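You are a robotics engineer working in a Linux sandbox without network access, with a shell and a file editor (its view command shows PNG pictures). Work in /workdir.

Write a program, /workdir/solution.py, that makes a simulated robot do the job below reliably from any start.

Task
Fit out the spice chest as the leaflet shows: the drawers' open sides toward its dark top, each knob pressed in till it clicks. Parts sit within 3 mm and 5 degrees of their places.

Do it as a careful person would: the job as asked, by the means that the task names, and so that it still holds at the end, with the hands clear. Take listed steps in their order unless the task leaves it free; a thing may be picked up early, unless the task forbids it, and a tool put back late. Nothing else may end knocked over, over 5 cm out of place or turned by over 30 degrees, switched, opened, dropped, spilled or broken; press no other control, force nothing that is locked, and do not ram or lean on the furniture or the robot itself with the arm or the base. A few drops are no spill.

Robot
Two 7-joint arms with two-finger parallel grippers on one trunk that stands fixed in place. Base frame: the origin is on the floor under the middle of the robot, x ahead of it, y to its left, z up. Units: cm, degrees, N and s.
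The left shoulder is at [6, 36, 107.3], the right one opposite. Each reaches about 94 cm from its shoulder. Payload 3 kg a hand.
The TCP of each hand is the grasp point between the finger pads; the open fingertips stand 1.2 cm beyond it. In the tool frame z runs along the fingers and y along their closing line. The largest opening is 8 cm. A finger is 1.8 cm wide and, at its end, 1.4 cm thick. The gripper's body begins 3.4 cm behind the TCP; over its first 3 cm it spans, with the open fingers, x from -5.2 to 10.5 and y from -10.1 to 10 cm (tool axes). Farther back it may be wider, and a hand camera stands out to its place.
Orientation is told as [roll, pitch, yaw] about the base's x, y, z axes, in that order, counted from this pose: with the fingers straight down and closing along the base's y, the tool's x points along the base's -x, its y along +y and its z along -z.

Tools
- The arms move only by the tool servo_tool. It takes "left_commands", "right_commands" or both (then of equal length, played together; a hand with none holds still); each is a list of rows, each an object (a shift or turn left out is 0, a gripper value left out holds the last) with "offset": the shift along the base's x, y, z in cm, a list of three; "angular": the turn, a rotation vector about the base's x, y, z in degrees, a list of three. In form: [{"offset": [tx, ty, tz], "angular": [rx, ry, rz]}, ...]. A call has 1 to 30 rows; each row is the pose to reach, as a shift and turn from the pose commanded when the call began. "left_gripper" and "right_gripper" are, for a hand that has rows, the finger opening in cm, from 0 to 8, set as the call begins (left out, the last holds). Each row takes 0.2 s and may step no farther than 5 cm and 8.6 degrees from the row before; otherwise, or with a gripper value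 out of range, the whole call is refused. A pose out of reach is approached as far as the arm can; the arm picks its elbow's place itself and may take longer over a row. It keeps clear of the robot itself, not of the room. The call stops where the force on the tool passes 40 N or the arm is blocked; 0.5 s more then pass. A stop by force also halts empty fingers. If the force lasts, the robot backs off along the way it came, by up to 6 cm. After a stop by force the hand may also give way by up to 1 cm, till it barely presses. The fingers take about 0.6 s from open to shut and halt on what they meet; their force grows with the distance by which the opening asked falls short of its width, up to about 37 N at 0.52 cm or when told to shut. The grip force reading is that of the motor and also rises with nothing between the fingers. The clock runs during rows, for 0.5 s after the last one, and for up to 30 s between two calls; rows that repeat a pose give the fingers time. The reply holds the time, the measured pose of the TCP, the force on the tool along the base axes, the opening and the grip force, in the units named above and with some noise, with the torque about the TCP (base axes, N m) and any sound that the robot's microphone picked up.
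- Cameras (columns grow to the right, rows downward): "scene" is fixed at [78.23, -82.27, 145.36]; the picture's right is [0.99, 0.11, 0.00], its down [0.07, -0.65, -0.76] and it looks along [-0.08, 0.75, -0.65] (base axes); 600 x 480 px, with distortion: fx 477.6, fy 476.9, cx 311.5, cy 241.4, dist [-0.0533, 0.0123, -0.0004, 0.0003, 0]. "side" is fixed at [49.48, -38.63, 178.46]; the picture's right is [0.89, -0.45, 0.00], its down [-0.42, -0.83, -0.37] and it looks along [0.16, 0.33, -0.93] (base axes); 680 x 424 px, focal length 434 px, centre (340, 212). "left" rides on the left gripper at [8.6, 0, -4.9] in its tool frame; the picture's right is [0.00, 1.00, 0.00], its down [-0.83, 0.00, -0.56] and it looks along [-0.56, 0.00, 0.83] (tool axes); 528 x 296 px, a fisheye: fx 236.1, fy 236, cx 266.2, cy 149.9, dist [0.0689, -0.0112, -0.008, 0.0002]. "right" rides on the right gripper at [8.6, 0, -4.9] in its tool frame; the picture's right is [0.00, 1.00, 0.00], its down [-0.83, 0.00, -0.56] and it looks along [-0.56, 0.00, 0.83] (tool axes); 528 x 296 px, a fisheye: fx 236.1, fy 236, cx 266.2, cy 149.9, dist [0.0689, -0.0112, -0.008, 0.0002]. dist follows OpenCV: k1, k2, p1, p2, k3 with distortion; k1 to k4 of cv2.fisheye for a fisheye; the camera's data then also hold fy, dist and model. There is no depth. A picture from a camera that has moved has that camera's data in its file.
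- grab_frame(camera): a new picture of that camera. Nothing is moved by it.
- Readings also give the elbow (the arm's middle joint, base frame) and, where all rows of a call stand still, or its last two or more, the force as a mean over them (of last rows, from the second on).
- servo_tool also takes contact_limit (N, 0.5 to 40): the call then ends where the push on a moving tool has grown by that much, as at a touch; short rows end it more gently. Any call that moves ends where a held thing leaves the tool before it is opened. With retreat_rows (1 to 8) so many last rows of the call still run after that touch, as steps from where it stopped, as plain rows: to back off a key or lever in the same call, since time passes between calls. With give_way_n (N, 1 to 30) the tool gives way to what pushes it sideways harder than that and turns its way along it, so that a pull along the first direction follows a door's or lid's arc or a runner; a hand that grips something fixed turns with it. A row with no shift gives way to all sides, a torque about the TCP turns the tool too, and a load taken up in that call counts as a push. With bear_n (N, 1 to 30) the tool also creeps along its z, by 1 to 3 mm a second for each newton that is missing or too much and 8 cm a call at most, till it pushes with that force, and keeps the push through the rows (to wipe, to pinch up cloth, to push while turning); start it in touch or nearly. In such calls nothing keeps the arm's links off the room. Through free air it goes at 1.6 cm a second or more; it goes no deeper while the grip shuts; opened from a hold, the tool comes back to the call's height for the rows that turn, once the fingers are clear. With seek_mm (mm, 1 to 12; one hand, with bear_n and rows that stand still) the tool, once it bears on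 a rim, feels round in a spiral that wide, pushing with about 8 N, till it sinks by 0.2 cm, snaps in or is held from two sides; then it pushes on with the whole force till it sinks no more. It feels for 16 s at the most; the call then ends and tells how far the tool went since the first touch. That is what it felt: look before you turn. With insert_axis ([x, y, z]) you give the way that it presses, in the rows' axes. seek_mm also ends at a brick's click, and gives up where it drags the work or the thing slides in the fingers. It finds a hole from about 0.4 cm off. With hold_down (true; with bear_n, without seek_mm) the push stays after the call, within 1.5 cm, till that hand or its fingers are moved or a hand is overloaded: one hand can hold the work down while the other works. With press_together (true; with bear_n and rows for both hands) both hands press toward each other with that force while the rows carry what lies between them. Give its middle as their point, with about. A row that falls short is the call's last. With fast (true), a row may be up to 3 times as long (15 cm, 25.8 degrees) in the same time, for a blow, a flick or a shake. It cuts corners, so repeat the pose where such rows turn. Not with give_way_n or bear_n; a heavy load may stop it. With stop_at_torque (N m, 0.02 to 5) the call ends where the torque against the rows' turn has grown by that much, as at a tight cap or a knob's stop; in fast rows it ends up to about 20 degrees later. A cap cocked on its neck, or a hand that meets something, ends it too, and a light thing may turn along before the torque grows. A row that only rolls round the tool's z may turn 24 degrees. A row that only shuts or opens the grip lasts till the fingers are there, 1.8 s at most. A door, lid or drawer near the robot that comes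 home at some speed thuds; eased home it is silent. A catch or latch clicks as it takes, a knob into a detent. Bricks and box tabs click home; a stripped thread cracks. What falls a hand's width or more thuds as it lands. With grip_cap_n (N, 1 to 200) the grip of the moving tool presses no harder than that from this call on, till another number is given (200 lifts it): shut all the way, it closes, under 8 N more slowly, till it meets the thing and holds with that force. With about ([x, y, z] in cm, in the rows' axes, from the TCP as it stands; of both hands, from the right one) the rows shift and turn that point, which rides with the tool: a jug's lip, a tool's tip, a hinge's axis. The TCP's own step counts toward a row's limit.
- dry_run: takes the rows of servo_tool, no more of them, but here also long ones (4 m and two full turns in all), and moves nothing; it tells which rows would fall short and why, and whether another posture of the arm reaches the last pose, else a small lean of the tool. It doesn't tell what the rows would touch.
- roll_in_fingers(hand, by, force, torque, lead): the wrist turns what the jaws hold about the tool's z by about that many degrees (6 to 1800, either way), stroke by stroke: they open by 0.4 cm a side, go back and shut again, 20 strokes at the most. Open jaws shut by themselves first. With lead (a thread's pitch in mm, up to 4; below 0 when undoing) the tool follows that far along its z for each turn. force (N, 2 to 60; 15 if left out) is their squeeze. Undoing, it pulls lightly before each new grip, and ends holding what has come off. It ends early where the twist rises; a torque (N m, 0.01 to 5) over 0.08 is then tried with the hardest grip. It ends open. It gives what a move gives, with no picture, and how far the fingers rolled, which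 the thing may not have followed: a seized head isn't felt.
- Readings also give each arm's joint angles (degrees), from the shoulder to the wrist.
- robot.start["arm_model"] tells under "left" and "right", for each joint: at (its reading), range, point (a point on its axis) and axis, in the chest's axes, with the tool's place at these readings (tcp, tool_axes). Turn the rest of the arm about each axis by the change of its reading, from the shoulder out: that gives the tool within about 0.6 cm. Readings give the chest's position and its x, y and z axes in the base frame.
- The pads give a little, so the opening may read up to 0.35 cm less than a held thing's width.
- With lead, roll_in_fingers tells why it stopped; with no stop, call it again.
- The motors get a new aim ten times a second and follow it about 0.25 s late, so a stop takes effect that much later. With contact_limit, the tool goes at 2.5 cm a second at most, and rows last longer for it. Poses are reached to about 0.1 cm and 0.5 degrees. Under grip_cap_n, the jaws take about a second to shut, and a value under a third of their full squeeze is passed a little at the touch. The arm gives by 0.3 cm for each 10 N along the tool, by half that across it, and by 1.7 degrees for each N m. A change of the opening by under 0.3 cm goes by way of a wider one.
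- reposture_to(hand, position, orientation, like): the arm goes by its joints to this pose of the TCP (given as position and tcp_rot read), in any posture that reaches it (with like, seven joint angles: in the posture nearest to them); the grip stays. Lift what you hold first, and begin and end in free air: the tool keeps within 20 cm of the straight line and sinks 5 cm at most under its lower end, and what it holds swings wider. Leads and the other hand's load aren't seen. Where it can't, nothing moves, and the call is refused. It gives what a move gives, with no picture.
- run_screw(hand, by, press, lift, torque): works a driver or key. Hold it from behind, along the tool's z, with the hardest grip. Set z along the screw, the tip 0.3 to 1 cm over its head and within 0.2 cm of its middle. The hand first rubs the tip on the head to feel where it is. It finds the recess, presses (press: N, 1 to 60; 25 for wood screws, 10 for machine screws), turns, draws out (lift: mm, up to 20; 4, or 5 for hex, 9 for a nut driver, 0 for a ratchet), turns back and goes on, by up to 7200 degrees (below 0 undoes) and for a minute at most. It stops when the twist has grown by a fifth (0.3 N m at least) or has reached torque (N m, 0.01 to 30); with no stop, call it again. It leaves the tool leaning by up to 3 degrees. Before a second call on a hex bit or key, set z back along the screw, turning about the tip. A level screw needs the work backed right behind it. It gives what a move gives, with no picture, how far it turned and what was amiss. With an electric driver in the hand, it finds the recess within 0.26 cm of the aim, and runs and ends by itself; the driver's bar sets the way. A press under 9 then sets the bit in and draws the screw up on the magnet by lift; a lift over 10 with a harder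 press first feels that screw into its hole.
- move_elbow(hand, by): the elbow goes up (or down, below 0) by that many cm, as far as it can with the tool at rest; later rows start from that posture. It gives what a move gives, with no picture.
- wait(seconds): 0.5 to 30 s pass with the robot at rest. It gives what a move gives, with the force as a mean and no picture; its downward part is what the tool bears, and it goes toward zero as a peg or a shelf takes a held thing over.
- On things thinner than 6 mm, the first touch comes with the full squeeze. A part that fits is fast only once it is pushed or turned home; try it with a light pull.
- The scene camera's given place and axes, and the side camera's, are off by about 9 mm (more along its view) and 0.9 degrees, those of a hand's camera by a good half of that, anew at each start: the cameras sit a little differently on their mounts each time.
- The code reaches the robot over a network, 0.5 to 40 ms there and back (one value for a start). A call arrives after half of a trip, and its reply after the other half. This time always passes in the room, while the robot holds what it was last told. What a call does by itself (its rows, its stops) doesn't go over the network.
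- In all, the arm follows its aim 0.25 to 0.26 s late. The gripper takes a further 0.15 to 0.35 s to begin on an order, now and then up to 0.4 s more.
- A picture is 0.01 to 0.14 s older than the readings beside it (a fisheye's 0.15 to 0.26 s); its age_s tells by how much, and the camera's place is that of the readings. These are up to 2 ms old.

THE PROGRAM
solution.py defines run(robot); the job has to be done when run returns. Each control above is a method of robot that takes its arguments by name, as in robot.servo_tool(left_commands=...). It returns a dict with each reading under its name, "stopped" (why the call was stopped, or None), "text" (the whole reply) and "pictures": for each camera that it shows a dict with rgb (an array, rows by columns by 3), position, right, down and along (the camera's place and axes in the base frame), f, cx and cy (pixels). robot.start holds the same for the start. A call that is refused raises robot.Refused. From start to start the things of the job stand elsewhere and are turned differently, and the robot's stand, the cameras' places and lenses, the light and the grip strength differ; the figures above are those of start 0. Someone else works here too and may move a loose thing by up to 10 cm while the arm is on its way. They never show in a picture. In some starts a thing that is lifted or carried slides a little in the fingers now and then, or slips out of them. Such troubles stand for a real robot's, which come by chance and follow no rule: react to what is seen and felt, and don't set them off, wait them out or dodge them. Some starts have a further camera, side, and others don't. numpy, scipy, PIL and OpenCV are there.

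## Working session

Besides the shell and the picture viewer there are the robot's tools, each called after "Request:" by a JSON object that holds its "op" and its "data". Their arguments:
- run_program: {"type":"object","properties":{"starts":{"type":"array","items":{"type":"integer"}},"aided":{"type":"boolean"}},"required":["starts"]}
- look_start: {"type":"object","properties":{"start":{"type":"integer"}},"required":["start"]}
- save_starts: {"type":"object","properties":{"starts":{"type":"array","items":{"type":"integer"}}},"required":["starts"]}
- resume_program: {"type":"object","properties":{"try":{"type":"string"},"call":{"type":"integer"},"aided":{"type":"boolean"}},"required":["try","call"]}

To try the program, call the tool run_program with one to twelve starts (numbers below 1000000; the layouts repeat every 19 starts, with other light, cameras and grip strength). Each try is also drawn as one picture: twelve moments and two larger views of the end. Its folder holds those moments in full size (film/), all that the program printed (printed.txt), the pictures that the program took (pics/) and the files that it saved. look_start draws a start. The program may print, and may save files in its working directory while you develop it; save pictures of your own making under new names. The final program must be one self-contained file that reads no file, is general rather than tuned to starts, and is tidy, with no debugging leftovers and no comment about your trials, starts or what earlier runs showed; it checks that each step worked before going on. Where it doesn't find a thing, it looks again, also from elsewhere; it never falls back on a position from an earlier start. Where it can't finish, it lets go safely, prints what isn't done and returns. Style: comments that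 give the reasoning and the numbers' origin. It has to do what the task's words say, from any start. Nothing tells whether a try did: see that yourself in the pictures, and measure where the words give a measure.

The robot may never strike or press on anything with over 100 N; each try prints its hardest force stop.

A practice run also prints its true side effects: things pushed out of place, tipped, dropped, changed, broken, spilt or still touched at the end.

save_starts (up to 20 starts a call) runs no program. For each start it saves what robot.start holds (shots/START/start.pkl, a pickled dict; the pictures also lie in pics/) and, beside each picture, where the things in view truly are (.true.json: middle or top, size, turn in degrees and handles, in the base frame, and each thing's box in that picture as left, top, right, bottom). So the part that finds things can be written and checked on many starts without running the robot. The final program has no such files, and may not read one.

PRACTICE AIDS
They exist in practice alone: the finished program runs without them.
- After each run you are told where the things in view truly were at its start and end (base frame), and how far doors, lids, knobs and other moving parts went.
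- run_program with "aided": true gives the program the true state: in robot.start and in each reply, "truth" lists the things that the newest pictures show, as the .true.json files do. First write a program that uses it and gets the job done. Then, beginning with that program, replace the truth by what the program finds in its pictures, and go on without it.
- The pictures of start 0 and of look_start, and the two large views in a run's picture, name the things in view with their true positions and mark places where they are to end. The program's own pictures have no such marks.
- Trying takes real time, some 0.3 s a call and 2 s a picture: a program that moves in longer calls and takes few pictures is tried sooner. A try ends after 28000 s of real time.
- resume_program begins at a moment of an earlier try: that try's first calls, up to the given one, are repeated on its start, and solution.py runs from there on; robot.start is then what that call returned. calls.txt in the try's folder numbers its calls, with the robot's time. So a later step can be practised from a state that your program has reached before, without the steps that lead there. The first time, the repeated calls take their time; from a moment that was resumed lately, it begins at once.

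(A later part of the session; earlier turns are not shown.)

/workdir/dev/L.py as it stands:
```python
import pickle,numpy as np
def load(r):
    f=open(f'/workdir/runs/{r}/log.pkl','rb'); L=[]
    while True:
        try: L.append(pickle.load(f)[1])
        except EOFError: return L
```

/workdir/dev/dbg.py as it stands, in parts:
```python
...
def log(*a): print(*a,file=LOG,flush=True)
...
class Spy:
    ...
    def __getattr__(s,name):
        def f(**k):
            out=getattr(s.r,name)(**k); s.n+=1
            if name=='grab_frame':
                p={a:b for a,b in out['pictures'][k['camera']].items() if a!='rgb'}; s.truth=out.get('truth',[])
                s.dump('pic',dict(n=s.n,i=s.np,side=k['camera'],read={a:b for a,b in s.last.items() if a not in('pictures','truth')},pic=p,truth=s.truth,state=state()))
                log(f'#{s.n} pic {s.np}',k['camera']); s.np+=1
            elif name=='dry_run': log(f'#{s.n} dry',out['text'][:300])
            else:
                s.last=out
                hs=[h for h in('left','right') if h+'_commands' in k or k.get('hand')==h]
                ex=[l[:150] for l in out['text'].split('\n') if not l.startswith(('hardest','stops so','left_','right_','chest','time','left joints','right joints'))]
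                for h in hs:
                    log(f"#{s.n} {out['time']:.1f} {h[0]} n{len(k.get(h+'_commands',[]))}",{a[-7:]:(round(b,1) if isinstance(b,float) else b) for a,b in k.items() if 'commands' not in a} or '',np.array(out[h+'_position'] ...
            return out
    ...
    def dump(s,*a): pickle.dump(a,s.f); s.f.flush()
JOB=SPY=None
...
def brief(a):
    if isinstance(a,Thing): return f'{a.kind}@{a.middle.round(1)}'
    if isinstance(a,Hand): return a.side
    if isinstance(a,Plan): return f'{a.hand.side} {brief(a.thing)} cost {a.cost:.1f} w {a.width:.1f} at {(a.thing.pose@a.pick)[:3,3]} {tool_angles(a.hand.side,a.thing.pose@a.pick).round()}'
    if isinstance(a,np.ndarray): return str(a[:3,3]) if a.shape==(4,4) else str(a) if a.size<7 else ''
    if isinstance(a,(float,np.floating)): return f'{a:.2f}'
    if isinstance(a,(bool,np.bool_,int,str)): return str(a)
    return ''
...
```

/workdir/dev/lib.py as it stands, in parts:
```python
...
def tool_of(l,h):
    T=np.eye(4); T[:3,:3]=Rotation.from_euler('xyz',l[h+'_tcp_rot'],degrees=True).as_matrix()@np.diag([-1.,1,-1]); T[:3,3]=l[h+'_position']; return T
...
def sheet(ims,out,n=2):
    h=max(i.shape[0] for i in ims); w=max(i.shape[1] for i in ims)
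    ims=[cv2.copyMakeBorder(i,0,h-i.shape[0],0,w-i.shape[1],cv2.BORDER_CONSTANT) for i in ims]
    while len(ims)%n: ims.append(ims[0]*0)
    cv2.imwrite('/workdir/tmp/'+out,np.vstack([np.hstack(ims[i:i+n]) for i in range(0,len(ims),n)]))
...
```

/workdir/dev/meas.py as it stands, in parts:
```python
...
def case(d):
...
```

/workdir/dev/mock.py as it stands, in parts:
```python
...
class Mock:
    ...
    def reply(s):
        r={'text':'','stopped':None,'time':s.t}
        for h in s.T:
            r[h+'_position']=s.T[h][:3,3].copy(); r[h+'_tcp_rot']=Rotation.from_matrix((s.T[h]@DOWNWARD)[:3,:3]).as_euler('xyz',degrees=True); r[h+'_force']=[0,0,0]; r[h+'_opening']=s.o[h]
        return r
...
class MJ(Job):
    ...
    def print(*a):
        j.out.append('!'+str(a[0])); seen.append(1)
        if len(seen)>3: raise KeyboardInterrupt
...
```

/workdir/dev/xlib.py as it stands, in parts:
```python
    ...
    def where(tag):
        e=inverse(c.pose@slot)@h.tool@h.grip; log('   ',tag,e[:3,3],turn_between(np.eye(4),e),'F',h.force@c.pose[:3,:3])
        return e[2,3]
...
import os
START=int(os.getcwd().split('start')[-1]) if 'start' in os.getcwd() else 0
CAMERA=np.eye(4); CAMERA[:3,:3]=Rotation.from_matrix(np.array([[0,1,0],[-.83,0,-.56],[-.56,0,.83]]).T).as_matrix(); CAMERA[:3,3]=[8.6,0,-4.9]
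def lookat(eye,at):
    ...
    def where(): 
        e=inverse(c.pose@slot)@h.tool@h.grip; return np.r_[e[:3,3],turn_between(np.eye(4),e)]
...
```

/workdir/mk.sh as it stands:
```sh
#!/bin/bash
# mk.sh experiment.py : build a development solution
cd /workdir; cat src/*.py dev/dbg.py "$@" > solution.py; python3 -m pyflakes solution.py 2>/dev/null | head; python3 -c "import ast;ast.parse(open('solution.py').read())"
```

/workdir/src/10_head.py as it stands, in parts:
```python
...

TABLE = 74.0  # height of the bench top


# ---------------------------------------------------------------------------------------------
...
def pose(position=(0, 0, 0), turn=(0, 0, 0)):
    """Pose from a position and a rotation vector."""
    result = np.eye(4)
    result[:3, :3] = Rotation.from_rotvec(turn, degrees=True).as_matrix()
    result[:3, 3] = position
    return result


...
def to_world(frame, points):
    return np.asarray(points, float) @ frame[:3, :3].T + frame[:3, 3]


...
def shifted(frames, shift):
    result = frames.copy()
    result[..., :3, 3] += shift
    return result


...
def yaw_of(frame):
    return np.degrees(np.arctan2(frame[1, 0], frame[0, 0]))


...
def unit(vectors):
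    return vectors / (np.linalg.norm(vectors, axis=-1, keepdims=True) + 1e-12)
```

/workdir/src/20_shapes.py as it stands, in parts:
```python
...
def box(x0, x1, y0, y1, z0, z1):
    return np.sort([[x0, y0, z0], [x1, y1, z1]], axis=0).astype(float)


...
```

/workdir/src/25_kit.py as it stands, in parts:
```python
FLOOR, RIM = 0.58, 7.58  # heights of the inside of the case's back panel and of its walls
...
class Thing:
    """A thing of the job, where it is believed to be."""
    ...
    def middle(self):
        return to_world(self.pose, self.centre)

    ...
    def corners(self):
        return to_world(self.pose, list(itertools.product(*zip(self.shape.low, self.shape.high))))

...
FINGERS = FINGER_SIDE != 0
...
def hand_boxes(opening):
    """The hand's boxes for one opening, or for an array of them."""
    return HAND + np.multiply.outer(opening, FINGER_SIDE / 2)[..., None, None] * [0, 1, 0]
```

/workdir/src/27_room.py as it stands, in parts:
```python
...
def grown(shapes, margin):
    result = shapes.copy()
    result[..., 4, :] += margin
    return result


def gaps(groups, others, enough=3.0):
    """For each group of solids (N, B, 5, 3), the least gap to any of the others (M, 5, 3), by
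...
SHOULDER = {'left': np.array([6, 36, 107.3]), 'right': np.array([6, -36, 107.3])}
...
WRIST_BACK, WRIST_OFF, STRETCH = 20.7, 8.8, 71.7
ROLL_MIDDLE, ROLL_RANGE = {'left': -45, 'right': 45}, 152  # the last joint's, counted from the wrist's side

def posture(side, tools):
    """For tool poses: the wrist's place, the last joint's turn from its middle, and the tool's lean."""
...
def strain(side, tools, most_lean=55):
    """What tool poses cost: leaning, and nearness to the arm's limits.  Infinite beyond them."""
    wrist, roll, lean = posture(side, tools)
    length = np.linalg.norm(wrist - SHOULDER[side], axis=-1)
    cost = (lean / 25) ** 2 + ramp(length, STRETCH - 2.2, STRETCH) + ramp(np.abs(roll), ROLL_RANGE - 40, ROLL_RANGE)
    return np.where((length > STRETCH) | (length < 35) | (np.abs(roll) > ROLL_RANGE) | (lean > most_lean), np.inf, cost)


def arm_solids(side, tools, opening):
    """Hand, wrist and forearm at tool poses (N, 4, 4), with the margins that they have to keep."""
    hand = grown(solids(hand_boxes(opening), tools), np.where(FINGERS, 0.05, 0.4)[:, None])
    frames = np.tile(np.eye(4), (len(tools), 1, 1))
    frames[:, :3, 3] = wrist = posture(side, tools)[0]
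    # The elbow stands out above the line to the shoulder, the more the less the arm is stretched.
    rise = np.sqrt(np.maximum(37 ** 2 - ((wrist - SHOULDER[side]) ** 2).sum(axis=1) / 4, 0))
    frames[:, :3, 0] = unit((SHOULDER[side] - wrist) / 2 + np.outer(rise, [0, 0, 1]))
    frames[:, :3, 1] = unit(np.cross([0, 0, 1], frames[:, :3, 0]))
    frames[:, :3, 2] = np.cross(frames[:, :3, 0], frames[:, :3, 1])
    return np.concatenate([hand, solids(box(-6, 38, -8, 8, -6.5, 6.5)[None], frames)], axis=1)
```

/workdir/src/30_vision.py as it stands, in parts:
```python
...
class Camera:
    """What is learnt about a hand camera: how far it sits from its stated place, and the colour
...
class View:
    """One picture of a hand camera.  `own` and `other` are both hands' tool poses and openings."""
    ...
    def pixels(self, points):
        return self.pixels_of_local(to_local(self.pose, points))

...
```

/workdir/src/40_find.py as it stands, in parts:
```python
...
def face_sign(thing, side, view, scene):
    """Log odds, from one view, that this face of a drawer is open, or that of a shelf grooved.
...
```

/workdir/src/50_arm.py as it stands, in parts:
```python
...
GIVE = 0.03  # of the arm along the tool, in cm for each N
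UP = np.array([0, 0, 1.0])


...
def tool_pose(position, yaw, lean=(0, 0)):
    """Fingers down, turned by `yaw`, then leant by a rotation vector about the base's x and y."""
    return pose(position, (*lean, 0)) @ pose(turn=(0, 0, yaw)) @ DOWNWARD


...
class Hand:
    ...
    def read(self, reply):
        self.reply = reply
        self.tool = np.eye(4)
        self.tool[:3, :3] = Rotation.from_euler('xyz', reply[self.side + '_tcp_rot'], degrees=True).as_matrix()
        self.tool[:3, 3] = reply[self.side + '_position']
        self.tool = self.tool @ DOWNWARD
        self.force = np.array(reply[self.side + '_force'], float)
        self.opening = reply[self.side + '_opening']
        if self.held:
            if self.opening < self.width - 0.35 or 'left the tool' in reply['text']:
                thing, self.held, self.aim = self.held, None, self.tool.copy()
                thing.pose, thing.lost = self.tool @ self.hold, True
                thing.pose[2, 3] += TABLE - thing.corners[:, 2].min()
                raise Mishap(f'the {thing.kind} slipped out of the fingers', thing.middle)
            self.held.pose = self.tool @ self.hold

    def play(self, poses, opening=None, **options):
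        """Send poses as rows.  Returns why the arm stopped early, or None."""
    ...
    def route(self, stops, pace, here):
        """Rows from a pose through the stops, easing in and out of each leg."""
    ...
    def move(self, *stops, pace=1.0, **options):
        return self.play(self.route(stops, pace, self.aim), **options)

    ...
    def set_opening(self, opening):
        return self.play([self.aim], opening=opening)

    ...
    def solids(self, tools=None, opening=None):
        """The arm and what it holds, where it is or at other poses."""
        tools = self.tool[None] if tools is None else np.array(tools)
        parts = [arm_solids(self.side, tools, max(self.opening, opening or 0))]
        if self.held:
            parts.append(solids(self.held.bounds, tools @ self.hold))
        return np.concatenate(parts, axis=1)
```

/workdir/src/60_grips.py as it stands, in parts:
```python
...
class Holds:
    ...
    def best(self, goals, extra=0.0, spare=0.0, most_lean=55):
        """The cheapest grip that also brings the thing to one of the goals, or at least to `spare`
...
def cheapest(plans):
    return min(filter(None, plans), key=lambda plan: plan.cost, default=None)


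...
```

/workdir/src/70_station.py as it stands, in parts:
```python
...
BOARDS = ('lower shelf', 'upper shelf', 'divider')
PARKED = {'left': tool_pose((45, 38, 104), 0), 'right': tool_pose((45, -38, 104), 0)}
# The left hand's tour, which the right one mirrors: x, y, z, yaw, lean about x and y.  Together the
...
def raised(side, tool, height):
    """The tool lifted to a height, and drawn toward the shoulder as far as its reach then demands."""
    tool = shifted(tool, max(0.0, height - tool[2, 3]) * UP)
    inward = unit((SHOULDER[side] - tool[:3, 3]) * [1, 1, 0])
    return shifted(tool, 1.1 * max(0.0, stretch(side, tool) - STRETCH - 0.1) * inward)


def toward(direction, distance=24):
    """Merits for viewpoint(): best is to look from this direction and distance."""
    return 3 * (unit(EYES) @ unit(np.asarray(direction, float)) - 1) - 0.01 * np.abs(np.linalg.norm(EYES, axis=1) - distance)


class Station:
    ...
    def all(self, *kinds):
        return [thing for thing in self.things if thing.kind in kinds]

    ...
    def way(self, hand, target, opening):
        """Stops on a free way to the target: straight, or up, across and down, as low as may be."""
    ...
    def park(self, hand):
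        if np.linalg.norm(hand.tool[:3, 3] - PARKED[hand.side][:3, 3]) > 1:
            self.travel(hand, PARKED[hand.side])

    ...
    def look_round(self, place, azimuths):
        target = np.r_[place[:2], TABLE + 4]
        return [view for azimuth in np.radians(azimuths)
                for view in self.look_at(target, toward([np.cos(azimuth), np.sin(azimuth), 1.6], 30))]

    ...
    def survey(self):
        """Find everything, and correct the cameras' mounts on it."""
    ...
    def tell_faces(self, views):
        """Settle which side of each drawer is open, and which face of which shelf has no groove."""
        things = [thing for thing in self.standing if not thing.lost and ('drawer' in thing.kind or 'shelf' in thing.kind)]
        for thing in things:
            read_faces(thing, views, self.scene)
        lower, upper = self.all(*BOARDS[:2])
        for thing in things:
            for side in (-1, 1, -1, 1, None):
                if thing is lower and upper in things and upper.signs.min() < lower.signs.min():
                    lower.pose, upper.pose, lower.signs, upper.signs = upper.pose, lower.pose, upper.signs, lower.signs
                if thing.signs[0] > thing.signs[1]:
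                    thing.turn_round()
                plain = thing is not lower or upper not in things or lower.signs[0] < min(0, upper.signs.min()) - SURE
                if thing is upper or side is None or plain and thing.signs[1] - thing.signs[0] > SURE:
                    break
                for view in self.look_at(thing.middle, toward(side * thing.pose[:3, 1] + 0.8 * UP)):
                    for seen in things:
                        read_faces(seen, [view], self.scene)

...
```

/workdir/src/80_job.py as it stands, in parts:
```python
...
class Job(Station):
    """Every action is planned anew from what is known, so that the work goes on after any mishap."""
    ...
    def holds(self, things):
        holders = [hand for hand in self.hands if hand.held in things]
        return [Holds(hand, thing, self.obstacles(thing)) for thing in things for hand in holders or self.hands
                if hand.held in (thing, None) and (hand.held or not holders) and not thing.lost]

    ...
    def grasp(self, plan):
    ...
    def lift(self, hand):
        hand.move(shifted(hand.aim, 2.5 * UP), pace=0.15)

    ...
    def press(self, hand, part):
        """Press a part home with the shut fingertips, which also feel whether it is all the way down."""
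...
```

```bash
cd /workdir; cat > dev/lg.sh <<'E'
#!/bin/bash
# lg.sh run pattern before after
grep -v " pic " /workdir/runs/$1/log.txt | sed "s/'hardest press[^']*',* *//; s/'stops so far[^']*',* *//; s/the force on the tool changed.*/touch/; s/ \[\]$//; s/  */ /g; s/\[ /[/g; s/ \]/]/g" | grep -B$3 -A$4 -m${5:-1} -E -- "$2" | cut -c1-${W:-190}
E
chmod +x dev/lg.sh; dev/lg.sh 014_start0 MISHAP 7 22; echo; dev/lg.sh 014_start4 MISHAP 4 2; grep -h "slipped" runs/011*/log.txt; python3 - <<'E'
import pickle
st=pickle.load(open('/workdir/shots/0/start.pkl','rb')); m=st['arm_model']['left']; print(m)
import cv2; print(cv2.__version__, hasattr(cv2,'createLineSegmentDetector'))
E
```

```text
#317 501.1 r n7 {'t_limit': 5} [77.15 -29.27 80.59] [-0.1 -0.1 59.8] F [-0.5 0. 0.6] o 6.02 
<< confirm small drawer@[77.2 -29.3 77.4] = 0.70 moved [-0. -0.01] 0.2
#320 504.3 r n1 {'gripper': 0.0} [77.15 -29.25 80.61] [-0.1 -0.1 59.9] F [0.4 -0.5 0.6] o 4.49 
#321 505.8 r n5 [77.08 -29.3 83.1] [0. -0.1 59.8] F [0.1 -0.4 -1.3] o 4.49 
>> insert right [3.95 5.4 0.58]
#322 509.2 l n13 [44.91 38.04 104.05] [-0.2 0.2 0.] F [-0.4 -0.1 0.3] o 0.03 
#323 511.7 r n11 [65.72 -11.82 92.14] [-0.2 -0.2 86.9] F [-1.2 2.3 0.9] o 0.0 ['heard: thud', 'stopped in row 10 (right hand): the held thing left the tool; the commanded pose is now the mea
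!! MISHAP insert the small drawer slipped out of the fingers [65.73 -11.81 77.42]
>> review [65.73 -11.81 77.42]
#324 516.0 r n19 {'gripper': 8.0} [63.93 -4.47 99.06] [-14.5 7.2 -35.6] F [0.1 0.9 0.7] o 7.99 
#327 520.7 r n15 {'gripper': 8.0} [62.07 -18.15 99.28] [-0.2 3.9 60.] F [-0.1 -0.5 0.4] o 7.99 
<< confirm case@[68.1 -10.2 78.1] = 0.88 moved [-0.03 0.05] 0.1
<< confirm knob@[77.6 6. 75.5] = 0.79 moved [0.01 0.] 0.0
<< confirm knob@[70.8 5. 75.5] = 0.76 moved [0.01 0.] -0.1
#330 524.8 r n9 {'gripper': 8.0} [58.53 -11.75 99.35] [-0.2 4.1 -0.3] F [-0.4 0.5 0.3] o 7.99 
#333 532.0 r n28 {'gripper': 8.0} [70.28 -5.15 99.05] [14.3 7.3 -164.7] F [0.5 0.6 0.1] o 7.99 
#336 535.6 r n10 {'gripper': 8.0} [71.35 -16.37 99.35] [0.1 4.2 139.7] F [-0.1 1.2 -1.1] o 7.99 
STOCK c(68.1,-10.2,95) wd(59.5,-34.0,74)[-4. 4.] sd(82.5,-45.1,-172)[-7. 0.] sd(75.8,-27.6,63)[0. 6.] r(63.0,20.4,90) r(76.3,23.0,90) k(85.3,34.1,1) k(57.3,21.2,5) k(85.5,11.8,12) k(77.6,6.0
>> advance small drawer
>> grasp right small drawer@[75.8 -27.6 77.4] cost 0.5 w 4.5 at [75.84 -27.64 80.6] [0. 0. 63.]
#339 541.4 r n12 {'gripper': 6.0} [75.81 -27.66 87.49] [0.1 0.1 62.7] F [0.3 -0.7 -0.1] o 6.01 
<< confirm small drawer@[75.8 -27.6 77.4] = 0.89 moved [-0.06 0.02] 0.1
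#342 543.9 r n4 [75.84 -27.62 83.24] [0.1 0. 62.8] F [0.5 -0.2 0.9] o 6.01 
#344 546.9 r n7 {'t_limit': 5} [75.76 -27.57 80.54] [0.1 0.1 62.8] F [0.2 -0.5 0.6] o 6.01 
<< confirm small drawer@[75.8 -27.6 77.4] = 0.76 moved [-0.02 0.03] 0.2
#347 549.7 r n1 {'gripper': 0.0} [75.77 -27.56 80.57] [0.1 0.1 62.8] F [-0.2 -0.2 0.2] o 4.45 
#348 551.2 r n5 [75.8 -27.69 83.03] [0.1 0.1 62.8] F [0.3 0.2 -0.9] o 4.45 
>> insert right [-3.95 5.4 0.58]
#349 553.8 r n10 [63.1 -14.66 89.87] [-0.2 0. 94.9] F [-0.3 0.2 -0.3] o 4.45 
#350 556.4 l n10 {'gripper': 8.0} [45.13 0.31 99.66] [-0.1 -29.7 -40.1] F [-0.1 0.6 -0.4] o 7.97 

#267 444.8 r n1 {'gripper': 0.0} [79.15 -41.22 80.31] [0.1 0.2 92.3] F [-0.7 -0.1 0.5] o 4.46 
#268 446.3 r n5 [79.09 -41.24 82.81] [0.1 0.2 92.3] F [0.1 0.2 -0.8] o 4.46 
>> insert right [-3.95 0. 0.58]
#269 448.4 r n12 [74.29 -29.4 90.23] [-0.2 0.1 92.7] F [-1.4 3. -0.4] o 0.0 ['stopped in row 8 (right hand): the held thing left the tool; the commanded pose is now the measured one']
!! MISHAP insert the small drawer slipped out of the fingers [74.26 -28.52 77.41]
>> review [74.26 -28.52 77.41]
#270 453.2 r n21 {'gripper': 8.0} [70.81 -22.43 99.3] [-0.1 4. -60.2] F [0.5 0.1 -1.] o 8.01 
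!! MISHAP put_down the small drawer slipped out of the fingers [61.88 40.01 77.42]
{'at': [10.02, -5.29, 7.42, 134.95, 0.89, 50.31, 16.85], 'range': [[-164.0, 164.0], [-99.0, 99.0], [-164.0, 164.0], [6.0, 174.0], [-164.0, 164.0], [-33.0, 179.0], [-209.0, 119.0]], 'point': [[6.0, 36.0, 0.0], [6.0, 36.0, 0.0], [3.13, 36.51, 31.47], [10.97, 34.04, 32.22], [44.25, 23.83, 14.04], [44.25, 23.83, 14.04], [52.67, 21.28, 3.34]], 'axis': [[0.0, 0.0, -1.0], [0.174, 0.9848, 0.0], [0.0908, -0.016, -0.9957], [0.2992, 0.9541, 0.0119], [-0.7364, 0.2229, 0.6388], [0.2897, 0.9571, 0.0], [0.0001, 0.0, 1.0]], 'slides': [False, False, False, False, False, False, False], 'tcp': [52.67, 21.28, -6.66], 'tool_axes': [[-1.0, -0.0001, 0.0001], [-0.0001, 1.0, 0.0], [-0.0001, 0.0, -1.0]]}
4.12.0 True
```

```bash
cd /workdir; python3 - <<'E'
p='src/27_room.py'; s=open(p).read()
a=s.index("def arm_solids")
s=s[:a]+'''def swivel_of(side, tool, elbow):
    """How far the elbow has swung about the line from the shoulder to the wrist, from its highest place."""
    line = unit(posture(side, tool)[0] - SHOULDER[side])
    level = unit(np.cross(UP, line))
    return np.arctan2(level @ (elbow - SHOULDER[side]), np.cross(line, level) @ (elbow - SHOULDER[side]))


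def arm_solids(side, tools, opening, swivel=0.0):
    """Hand, wrist and forearm at tool poses (N, 4, 4), with the margins that they have to keep."""
    hand = grown(solids(hand_boxes(opening), tools), np.where(FINGERS, 0.05, 0.4)[:, None])
    axis, wrist = tools[:, :3, 2], posture(side, tools)[0]
    for _ in range(2):  # the wrist lies in the plane of the forearm and the tool's axis
        line, length = unit(wrist - SHOULDER[side]), np.linalg.norm(wrist - SHOULDER[side], axis=1, keepdims=True)
        level = unit(np.cross(UP, line))
        angle = np.arccos(np.clip((length ** 2 + FOREARM ** 2 - UPPER_ARM ** 2) / (2 * length * FOREARM), -1, 1)) + CRANK
        forearm = np.sin(angle) * (np.cos(swivel) * np.cross(line, level) + np.sin(swivel) * level) - np.cos(angle) * line
        hinge = unit(np.cross(axis, forearm))
        wrist = tools[:, :3, 3] - WRIST_BACK * axis + WRIST_OFF * np.cross(hinge, axis)
    frames = np.tile(np.eye(4), (2, len(tools), 1, 1))
    for frame, along in zip(frames, (forearm, np.cross(hinge, axis))):
        frame[:, :3] = np.stack([along, hinge, np.cross(along, hinge), wrist], axis=2)
    inner = {'left': 1, 'right': -1}[side]  # the forearm ends in a plate on the side toward the other arm
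    forearm = np.array([box(14, 44, -6, 6, -6, 6), box(-5.5, 26, 0, 13 * inner, -5.5, 5.5)])
    return np.concatenate([hand, solids(forearm, frames[0]), solids(box(-13.5, 5, -6, 6, -8.5, 5.5)[None], frames[1])], axis=1)


'''
s=s.replace("ROLL_MIDDLE, ROLL","UPPER_ARM, FOREARM, CRANK = 32.7, 39.3, np.radians(12)  # the forearm's axis passes above the elbow joint\nROLL_MIDDLE, ROLL")
open(p,'w').write(s)
p='src/50_arm.py'; s=open(p).read()
s=s.replace("UP = np.array([0, 0, 1.0])\n","")
s=s.replace("max(self.opening, opening or 0))]","max(self.opening, opening or 0), self.swivel)]")
s=s.replace("        self.force = np","        self.swivel = swivel_of(self.side, self.tool, reply[self.side + '_elbow'])\n        self.force = np")
open(p,'w').write(s)
p='src/10_head.py'; s=open(p).read()
s=s.replace("TABLE = 74.0  # height of the bench top\n","TABLE = 74.0  # height of the bench top\nUP = np.array([0, 0, 1.0])\n")
open(p,'w').write(s)
E
cat > dev/t16.py <<'E'
exec(open('/workdir/dev/lib.py').read()); exec(open('/workdir/dev/L.py').read())
AM=pickle.load(open('/workdir/shots/0/start.pkl','rb'))['arm_model']
def fk(h,q):
    m=AM[h]; T=pose((0,0,107.3)); pts=[];ax=[]
    for p,a,q0,q1 in zip(m['point'],m['axis'],m['at'],q):
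        pts.append(to_world(T,p)); ax.append(T[:3,:3]@a); T=T@pose(p,np.array(a)*(q1-q0))@pose(-np.array(p))
    return np.array(pts),np.array(ax)
err=[]
for p in load('014_start14'):
    R=p['read']; S={}
    for h in ('left','right'):
        T=tool_of(R,h); S[h]=arm_solids(h,T[None],R[h+'_opening'],swivel_of(h,T,R[h+'_elbow']))
        P,A=fk(h,R[h+'_joint angles']); b=S[h][0,-3]; w=b[3]-29*b[0]
        err.append([np.linalg.norm(w-P[4]),np.degrees(np.arccos(abs(b[0]@A[4]))),b[1]@A[5],np.linalg.norm(posture(h,T)[0]-P[4])])
    g=gaps(S['left'],S['right'][0],10)[0]
    if g<6: print(p['n'],round(g,1),end=' | ')
print(); print(np.percentile(err,[0,50,90,100],axis=0))
R=[p for p in load('014_start14') if p['n']>324][0]['read']
for h in ('left','right'): print(fk(h,R[h+'_joint angles']))
E
python3 dev/t16.py
```

```text
94 4 | 96 4 | 102 5 | 104 5 | 128 3 | 130 3 | 135 3 | 137 3 | 160 4 | 162 4 | 167 5 | 169 5 | 191 4 | 193 4 | 201 5 | 203 5 | 226 4 | 228 4 | 258 4 | 260 4 | 265 5 | 267 5 | 283 4 | 290 1 | 292 1 | 299 -1 | 301 -1 | 305 -1 | 307 -1 | 312 -1 | 314 -1 | 318 -1 | 320 -1 | 326 1 | 328 1 | 332 1 | 334 1 | 339 0 | 341 0 | 399 5 | 401 5 | 434 5 | 436 5 | 444 4 | 446 4 | 495 5 | 497 5 | 528 5 | 530 5 | 558 2 | 560 2 | 579 1 | 593 3 | 595 3 | 
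[[0.019   nan 0.844 0.042]
 [0.177   nan 1.    1.791]
 [2.039   nan 1.    5.982]
 [4.925   nan 1.    8.266]]
(array([[  6.   ,  36.   , 107.3  ],
       [  6.   ,  36.   , 107.3  ],
       [  4.125,  35.954, 138.849],
       [ 10.209,  30.386, 139.197],
       [ 34.601,   9.405, 116.677],
       [ 34.601,   9.405, 116.677],
       [ 41.574,   2.119, 107.182]]), array([[ 0.   ,  0.   , -1.   ],
       [-0.026,  1.   ,  0.   ],
       [ 0.059,  0.002, -0.998],
       [ 0.673,  0.738,  0.041],
       [-0.523,  0.436,  0.733],
       [ 0.837,  0.101,  0.538],
       [-0.525, -0.13 ,  0.841]]))
(array([[  6.   , -36.   , 107.3  ],
       [  6.   , -36.   , 107.3  ],
       [ 22.768, -29.994, 133.407],
       [ 28.499, -26.198, 128.852],
       [ 55.359,  -8.269, 106.498],
       [ 55.359,  -8.269, 106.498],
       [ 63.741,  -2.561,  97.054]]), array([[ 0.   ,  0.   ,  1.   ],
       [-0.337,  0.942,  0.   ],
       [ 0.531,  0.19 ,  0.826],
       [-0.485,  0.867,  0.112],
       [ 0.554,  0.404, -0.728],
       [-0.351,  0.906,  0.236],
       [ 0.013,  0.257, -0.966]]))/workdir/dev/t16.py:14: RuntimeWarning: invalid value encountered in arccos
  err.append([np.linalg.norm(w-P[4]),np.degrees(np.arccos(abs(b[0]@A[4]))),b[1]@A[5],np.linalg.norm(posture(h,T)[0]-P[4])])
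```

```bash
cd /workdir; sed -i "s/inner = {'left': 1, 'right': -1}/inner = {'left': -1, 'right': 1}/" src/27_room.py; python3 dev/t16.py 2>/dev/null | head -1; python3 - <<'E'
import cv2,numpy as np,glob
f=sorted(glob.glob('/workdir/runs/014_start14/film/*')); print(f)
E
```

```text
94 0 | 96 0 | 102 0 | 104 0 | 128 0 | 130 0 | 135 0 | 137 0 | 160 4 | 162 4 | 167 5 | 169 5 | 191 4 | 193 4 | 201 5 | 203 5 | 219 3 | 226 0 | 228 0 | 234 0 | 236 0 | 258 0 | 260 0 | 265 -1 | 267 -1 | 278 0 | 283 -2 | 290 -2 | 292 -2 | 299 -5 | 301 -5 | 305 -5 | 307 -5 | 312 -6 | 314 -6 | 318 -5 | 320 -5 | 326 -2 | 328 -2 | 332 -3 | 334 -3 | 339 -3 | 341 -3 | 399 5 | 401 5 | 434 -2 | 436 -2 | 444 -3 | 446 -3 | 458 1 | 463 5 | 495 0 | 497 0 | 528 0 | 530 0 | 558 0 | 560 0 | 579 1 | 593 3 | 595 3 | 
['/workdir/runs/014_start14/film/00_0s.png', '/workdir/runs/014_start14/film/01_28s.png', '/workdir/runs/014_start14/film/02_64s.png', '/workdir/runs/014_start14/film/03_123s.png', '/workdir/runs/014_start14/film/04_158s.png', '/workdir/runs/014_start14/film/05_228s.png', '/workdir/runs/014_start14/film/06_289s.png', '/workdir/runs/014_start14/film/07_398s.png', '/workdir/runs/014_start14/film/08_494s.png', '/workdir/runs/014_start14/film/09_610s.png', '/workdir/runs/014_start14/film/10_834s.png', '/workdir/runs/014_start14/film/11_916s.png']
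```

```bash
cd /workdir; python3 - <<'E'
import cv2,numpy as np,glob
f=sorted(glob.glob('/workdir/runs/014_start14/film/*'))
cv2.imwrite('tmp/a.png',np.hstack([cv2.imread(f[i])[:330,:450] for i in (5,6,8)]))
E
```

```text
(no output)
```

View /workdir/tmp/a.png

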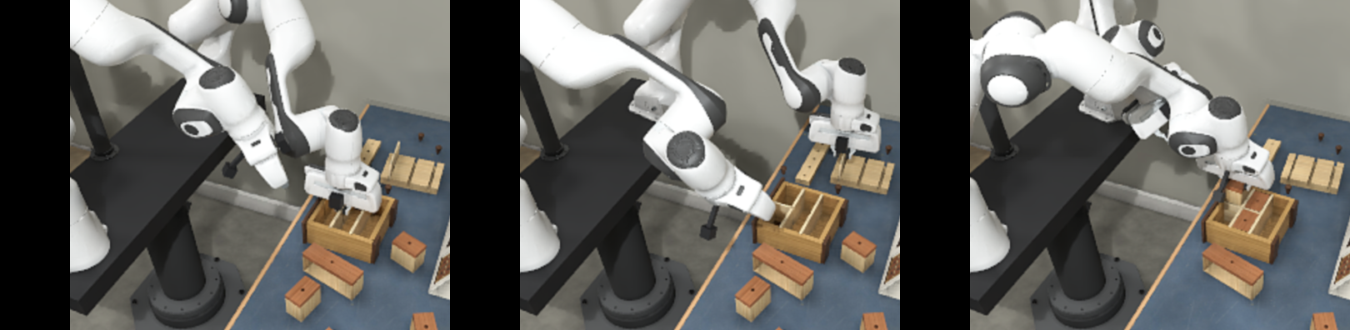

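```bash
cd /workdir; grep STOCK runs/014_start*/log.txt | sed 's/ r(.*//' | cut -c1-220; cat > dev/re.py <<'E'
exec(open('/workdir/dev/lib.py').read()); exec(open('/workdir/dev/L.py').read())
def replay(r):
    L=load(r); fs=sorted(glob.glob(f'/workdir/runs/{r}/pics/*.png')); fs=[f for f in fs if not os.path.basename(f).startswith('000')] if len(fs)>len(L) else fs
    for p,f in zip(L,fs): p['file']=f
    return L
def view_at(p,st=None):
    st=st or p['state']; h=p['side']; o='left' if h=='right' else 'right'; R=p['read']
    c=Camera(); c.mount[:]=st['hands'][h]['mount']; c.bench=st['hands'][h]['bench']
    pic=dict(p['pic'],rgb=cv2.imread(p['file'])[...,::-1])
    return View(pic,c,(tool_of(R,h),R[h+'_opening']),(tool_of(R,o),R[o+'_opening']))
def things_at(st):
    out=[]
    for k,T,lost,signs,place in st['things']:
        t=Thing(k,T); t.lost=lost; t.signs=signs.copy(); t.place=place; out.append(t)
    for t in out:
        if t.place is not None: t.host=out[0]
    return out
E
python3 - <<'E'
exec(open('/workdir/dev/re.py').read())
L=replay('014_start4'); print(len(L),L[0]['file'],L[-1]['file']); print(L[20]['truth'][0])
th=things_at(L[21]['state']); d=min(th,key=lambda t:np.linalg.norm(t.middle[:2]-[82.6,-2.8])); print(yaw_of(d.pose),d.signs)
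ims=[]
for p in L[:21]:
    v=view_at(p,L[21]['state']); s=[face_sign(d,k,v,th) for k in(-1,1)]
    if any(s):
        print(p['i'],v.eye,s); x,y=v.pixels(d.middle).astype(int); ims.append(cv2.resize(cv2.copyMakeBorder(v.image[...,::-1],80,80,80,80,0)[y:y+160,x:x+160],None,fx=2,fy=2))
sheet(ims,'a.png',4)
E
```

```text
runs/014_start0/log.txt:STOCK  c(80.0,-10.1,95) wd(59.5,-34.0,74)[-3.  1.] sd(82.5,-45.1,-172)[-5.  0.] sd(60.9,-18.4,2)[-4.  9.] sd(59.9,-1.1,84)[-7.  0.] sd(77.2,-29.3,60)[0. 6.]
runs/014_start0/log.txt:STOCK  c(68.0,-10.2,95) wd(59.5,-34.0,74)[-3.  1.] sd(82.5,-45.1,-172)[-5.  0.] sd(70.0,-42.1,90)[-4.  9.] sd(61.9,40.0,-180)[-7.  0.] sd(77.2,-29.4,59)[0. 9.]
runs/014_start0/log.txt:STOCK  c(68.1,-10.2,95) wd(59.5,-34.0,74)[-4.  4.] sd(82.5,-45.1,-172)[-7.  0.] sd(75.8,-27.6,63)[0. 6.]
runs/014_start14/log.txt:STOCK  c(69.3,-3.0,88) wd(70.7,-20.3,164)[-1.  4.] sd(95.8,-29.6,115)[ 0. 12.] sd(67.4,-30.4,74)[-2.  3.] sd(86.1,-7.7,-22)[-8.  6.] sd(77.1,-41.4,66)[0. 7.]
runs/014_start14/log.txt:STOCK  c(69.3,-3.0,88) wd(70.7,-20.3,164)[-1.  4.] sd(95.8,-29.6,115)[ 0. 12.] sd(67.4,-30.4,74)[-2.  3.] sd(86.1,-7.7,-22)[-8.  6.] sd(77.1,-41.4,66)[0. 7.]
runs/014_start14/log.txt:STOCK  c(69.0,-2.7,86) wd(70.7,-20.3,164)[-1.  3.] sd(88.5,-28.8,118)[0. 6.]
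runs/014_start4/log.txt:STOCK  c(67.5,-6.8,93) wd(61.5,-34.5,-73)[-3.  3.] sd(82.6,-2.8,90)[-3. -0.] sd(77.3,-25.1,120)[-7.  7.] sd(79.2,-40.5,92)[ 0. 14.] sd(88.4,-38.0,22)[0. 5.]
runs/014_start4/log.txt:STOCK  c(67.5,-6.8,93) wd(61.5,-34.5,-73)[-3.  3.] sd(82.6,-2.8,90)[-4.  3.] sd(77.3,-25.1,120)[-10.   7.] sd(79.2,-40.5,92)[ 0. 14.] sd(88.4,-38.0,22)[0. 5.]
runs/014_start4/log.txt:STOCK  c(67.3,-6.9,93) wd(61.5,-34.5,-73)[-3. 12.] sd(82.6,-2.8,90)[-4.  3.] sd(81.4,-42.8,97,t90)[ 0. 13.] sd(88.7,-38.0,21)[ 0. 14.]
runs/014_start4/log.txt:STOCK  c(67.3,-6.9,93) wd(61.5,-34.5,-73)[-3. 12.] sd(81.4,-42.9,96,t89)[ 0. 19.]
runs/014_start4/log.txt:STOCK  c(67.3,-6.9,93) wd(61.5,-34.5,-73)[-3. 12.] sd(81.4,-42.8,97,t89)[ 0. 25.]
runs/014_start4/log.txt:STOCK  c(67.3,-6.9,93) wd(61.5,-34.5,-73)[-3. 12.] sd(81.4,-42.8,96,t89)[ 0. 31.]
runs/014_start4/log.txt:STOCK  c(67.3,-6.9,93) wd(61.5,-34.5,-73)[-3. 12.] sd(81.4,-42.8,97,t89)[ 0. 37.]
runs/014_start7/log.txt:STOCK  c(73.5,2.0,-9) wd(62.8,-36.2,-143)[-1.  3.] sd(92.1,-40.1,-83)[-5.  0.] sd(81.4,-27.6,88)[0. 9.] sd(57.8,-18.8,-107)[0. 5.] sd(66.6,-16.5,-79)[-2.  6.]
runs/014_start7/log.txt:STOCK  c(77.7,8.5,-9) wd(62.8,-36.2,-143)[-1.  3.] sd(92.1,-40.1,-83)[-5.  0.] sd(81.4,-27.6,88)[ 0. 12.] sd(57.8,-18.8,-107)[0. 8.] sd(66.7,-16.5,-78)[-2.  9.]
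runs/014_start7/log.txt:STOCK  c(70.7,-2.4,-9) wd(62.8,-36.2,-143)[-1.  3.] sd(92.1,-40.1,-83)[-5.  0.] sd(81.4,-27.6,88)[ 0. 15.] sd(57.8,-18.8,-107)[0. 8.] sd(70.0,-22.0,179)[-2.  9.]
runs/014_start7/log.txt:STOCK  c(70.7,-2.4,-9) wd(62.8,-36.2,-143)[-1.  3.] sd(92.1,-40.1,-83)[-5.  0.] sd(81.4,-27.6,88)[ 0. 15.] sd(57.8,-18.8,-107)[0. 8.] sd(70.0,-22.0,179)[-2.  9.]
84 /workdir/runs/014_start4/pics/004_left.png /workdir/runs/014_start4/pics/414_right.png
{'name': 'spice chest case', 'centre': [67.5, -6.9, 78.1], 'size': [19.4, 19.8, 8.3], 'yaw': 93.0, 'tilt': 0, 'foot_top_z': [74.0, 82.3]}
90.3628119166448 [-2.616 -0.049]
2 [ 67.878  25.754 108.32 ] [0.0, np.float64(3.0)]
10 [ 67.783 -25.796 107.122] [0.0, np.float64(0.09624873101711273)]
17 [92.442 -6.073 94.745] [np.float64(-1.3466128568679656), 0.0]
18 [68.381 -2.761 91.798] [0.0, np.float64(-0.20347237586975098)]
19 [92.326 -6.422 94.834] [np.float64(-1.2689060820350777), 0.0]
20 [68.329 -2.643 91.786] [0.0, np.float64(0.06993753463029861)]
```

View /workdir/tmp/a.png

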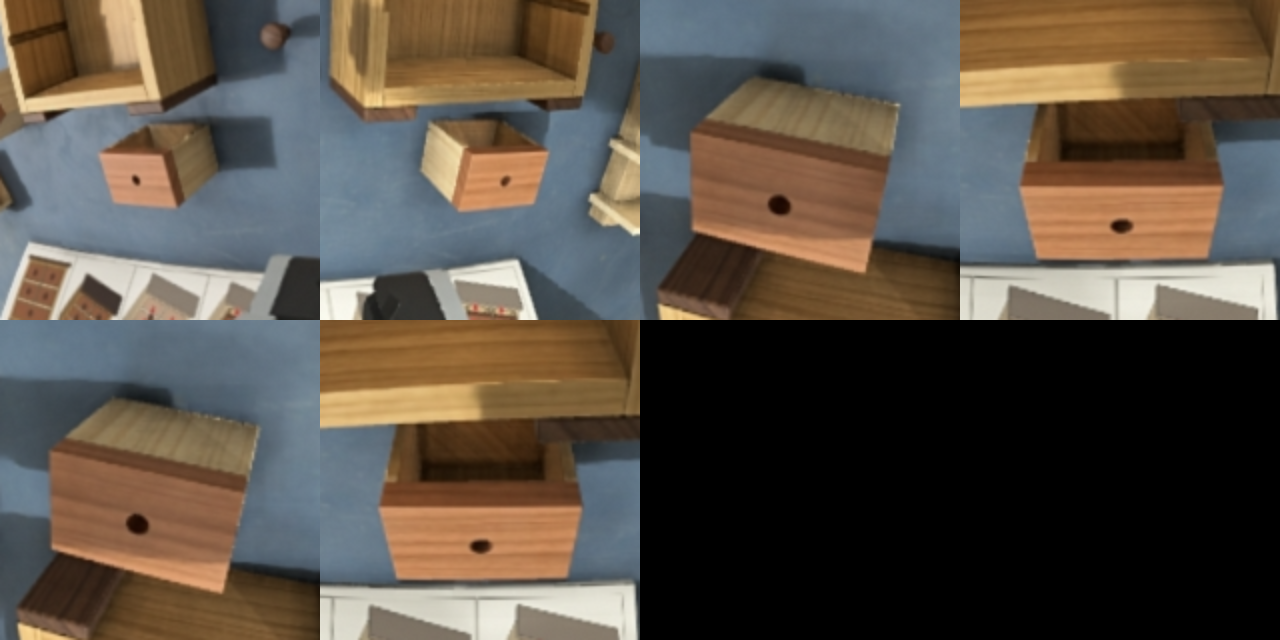

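```bash
cd /workdir; python3 - <<'E'
p='src/27_room.py'; s=open(p).read()
s=s.replace("np.array([box(14, 44, -6, 6, -6, 6), box(-5.5, 26, 0, 13 * inner, -5.5, 5.5)])","np.array([box(14, 44, -5.5, 5.5, -5.5, 5.5), box(-4.5, 24, 0, 12 * inner, -4.5, 4.5)])")
s=s.replace("box(-13.5, 5, -6, 6, -8.5, 5.5)","box(-13, 4.5, -5.5, 5.5, -8, 5)")
s=s.replace("(length < 35)","(length < FOLDED)")
s=s.replace("UPPER_ARM, FOREARM,","FOLDED = 42  # with the wrist nearer than this, the elbow swings back and may go out to the wall\nUPPER_ARM, FOREARM,")
open(p,'w').write(s)
p='src/70_station.py'; s=open(p).read()
s=s.replace("tool_pose((45, 38, 104), 0), 'right': tool_pose((45, -38, 104), 0)","tool_pose((56, 38, 103), 0), 'right': tool_pose((54, -50, 103), 0)")
s=s.replace("for side in (-1, 1, -1, 1, None):","for side, slant in ((-1, 0), (1, 0), (-1, 0.7), (1, 0.7), (-1, -0.7), (1, -0.7), (None, 0)):")
s=s.replace("toward(side * thing.pose[:3, 1] + 0.8 * UP)","toward(thing.pose[:3, :3] @ [slant, side, 0] + 0.8 * UP)")
open(p,'w').write(s)
p='dev/dbg.py'; s=open(p).read()
s=s.replace("""'o',out[h+'_opening'],ex or '')""","""'o',out[h+'_opening'],*(['ELBOW',out['left_elbow']] if out['left_elbow'][1]>42 else []),ex or '')""")
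s+="START=int(os.getcwd().split('start')[-1])\n"
open(p,'w').write(s)
E
cat > dev/x7.py <<'E'
def run(robot):
    global JOB,SPY
    SPY=Spy(robot); j=JOB=Job(SPY); rng=np.random.default_rng(START)
    j.survey()
    sh=list(rng.permutation(j.all('lower shelf','upper shelf'))); dv=list(rng.permutation(j.all('divider'))); sd=list(rng.permutation(j.all('small drawer'))); kn=list(rng.permutation(j.all('knob')))
    bs=[sh[0],dv[0]] if rng.random()<.5 else [dv[0],sh[0]]
    for t in [bs[0],j.all('wide drawer')[0],sd[0],kn[0],bs[1],sd[1],kn[1],dv[1],sh[1]]:
        try:
            plan=cheapest(h.best([shifted(t.pose,3*UP)]) for h in j.holds([t]))
            if not plan: continue
            h=plan.hand; j.grasp(plan); j.lift(h); origin=t.middle
            goal=shifted(h.aim,np.r_[j.case.middle[:2]-t.middle[:2]+rng.uniform(-6,6,2),0]); goal[2,3]+=TABLE+RIM+2.5-t.corners[:,2].min()
            goal=raised(h.side,goal,0); goal=goal@pose(turn=(0,0,rng.uniform(-30,30)))
            stops=j.way(h,goal,None)
            if not stops: j.park(h.other); stops=j.way(h,goal,None)
            rows=h.route(stops,.7,h.aim); k=len(rows)-1 if rng.random()<.2 else rng.integers(0,min(7,len(rows)))
            if k: h.play(rows[:k])
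            place=t.middle; h.held=None; t.lost=True
            h.play(rows[k:k+4],opening=min(8,h.width+1)); h.move(shifted(h.aim,3*UP))
            log('DROP',brief(t),k,len(rows),SPY.np)
            t.pose[2,3]+=TABLE-t.corners[:,2].min(); n=SPY.np
            j.look_round(t.middle,(120,240,180,50,310))
            SPY.dump('drop',dict(drop=j.things.index(t),first=n,last=SPY.np,place=t.middle))
        except Mishap as m:
            log('skip',m)
            for h in j.hands:
                if h.held: h.held=None; h.set_opening(8)
            t.lost=True
    log('END')
E
./mk.sh dev/x7.py
```

```text
(no output)
```

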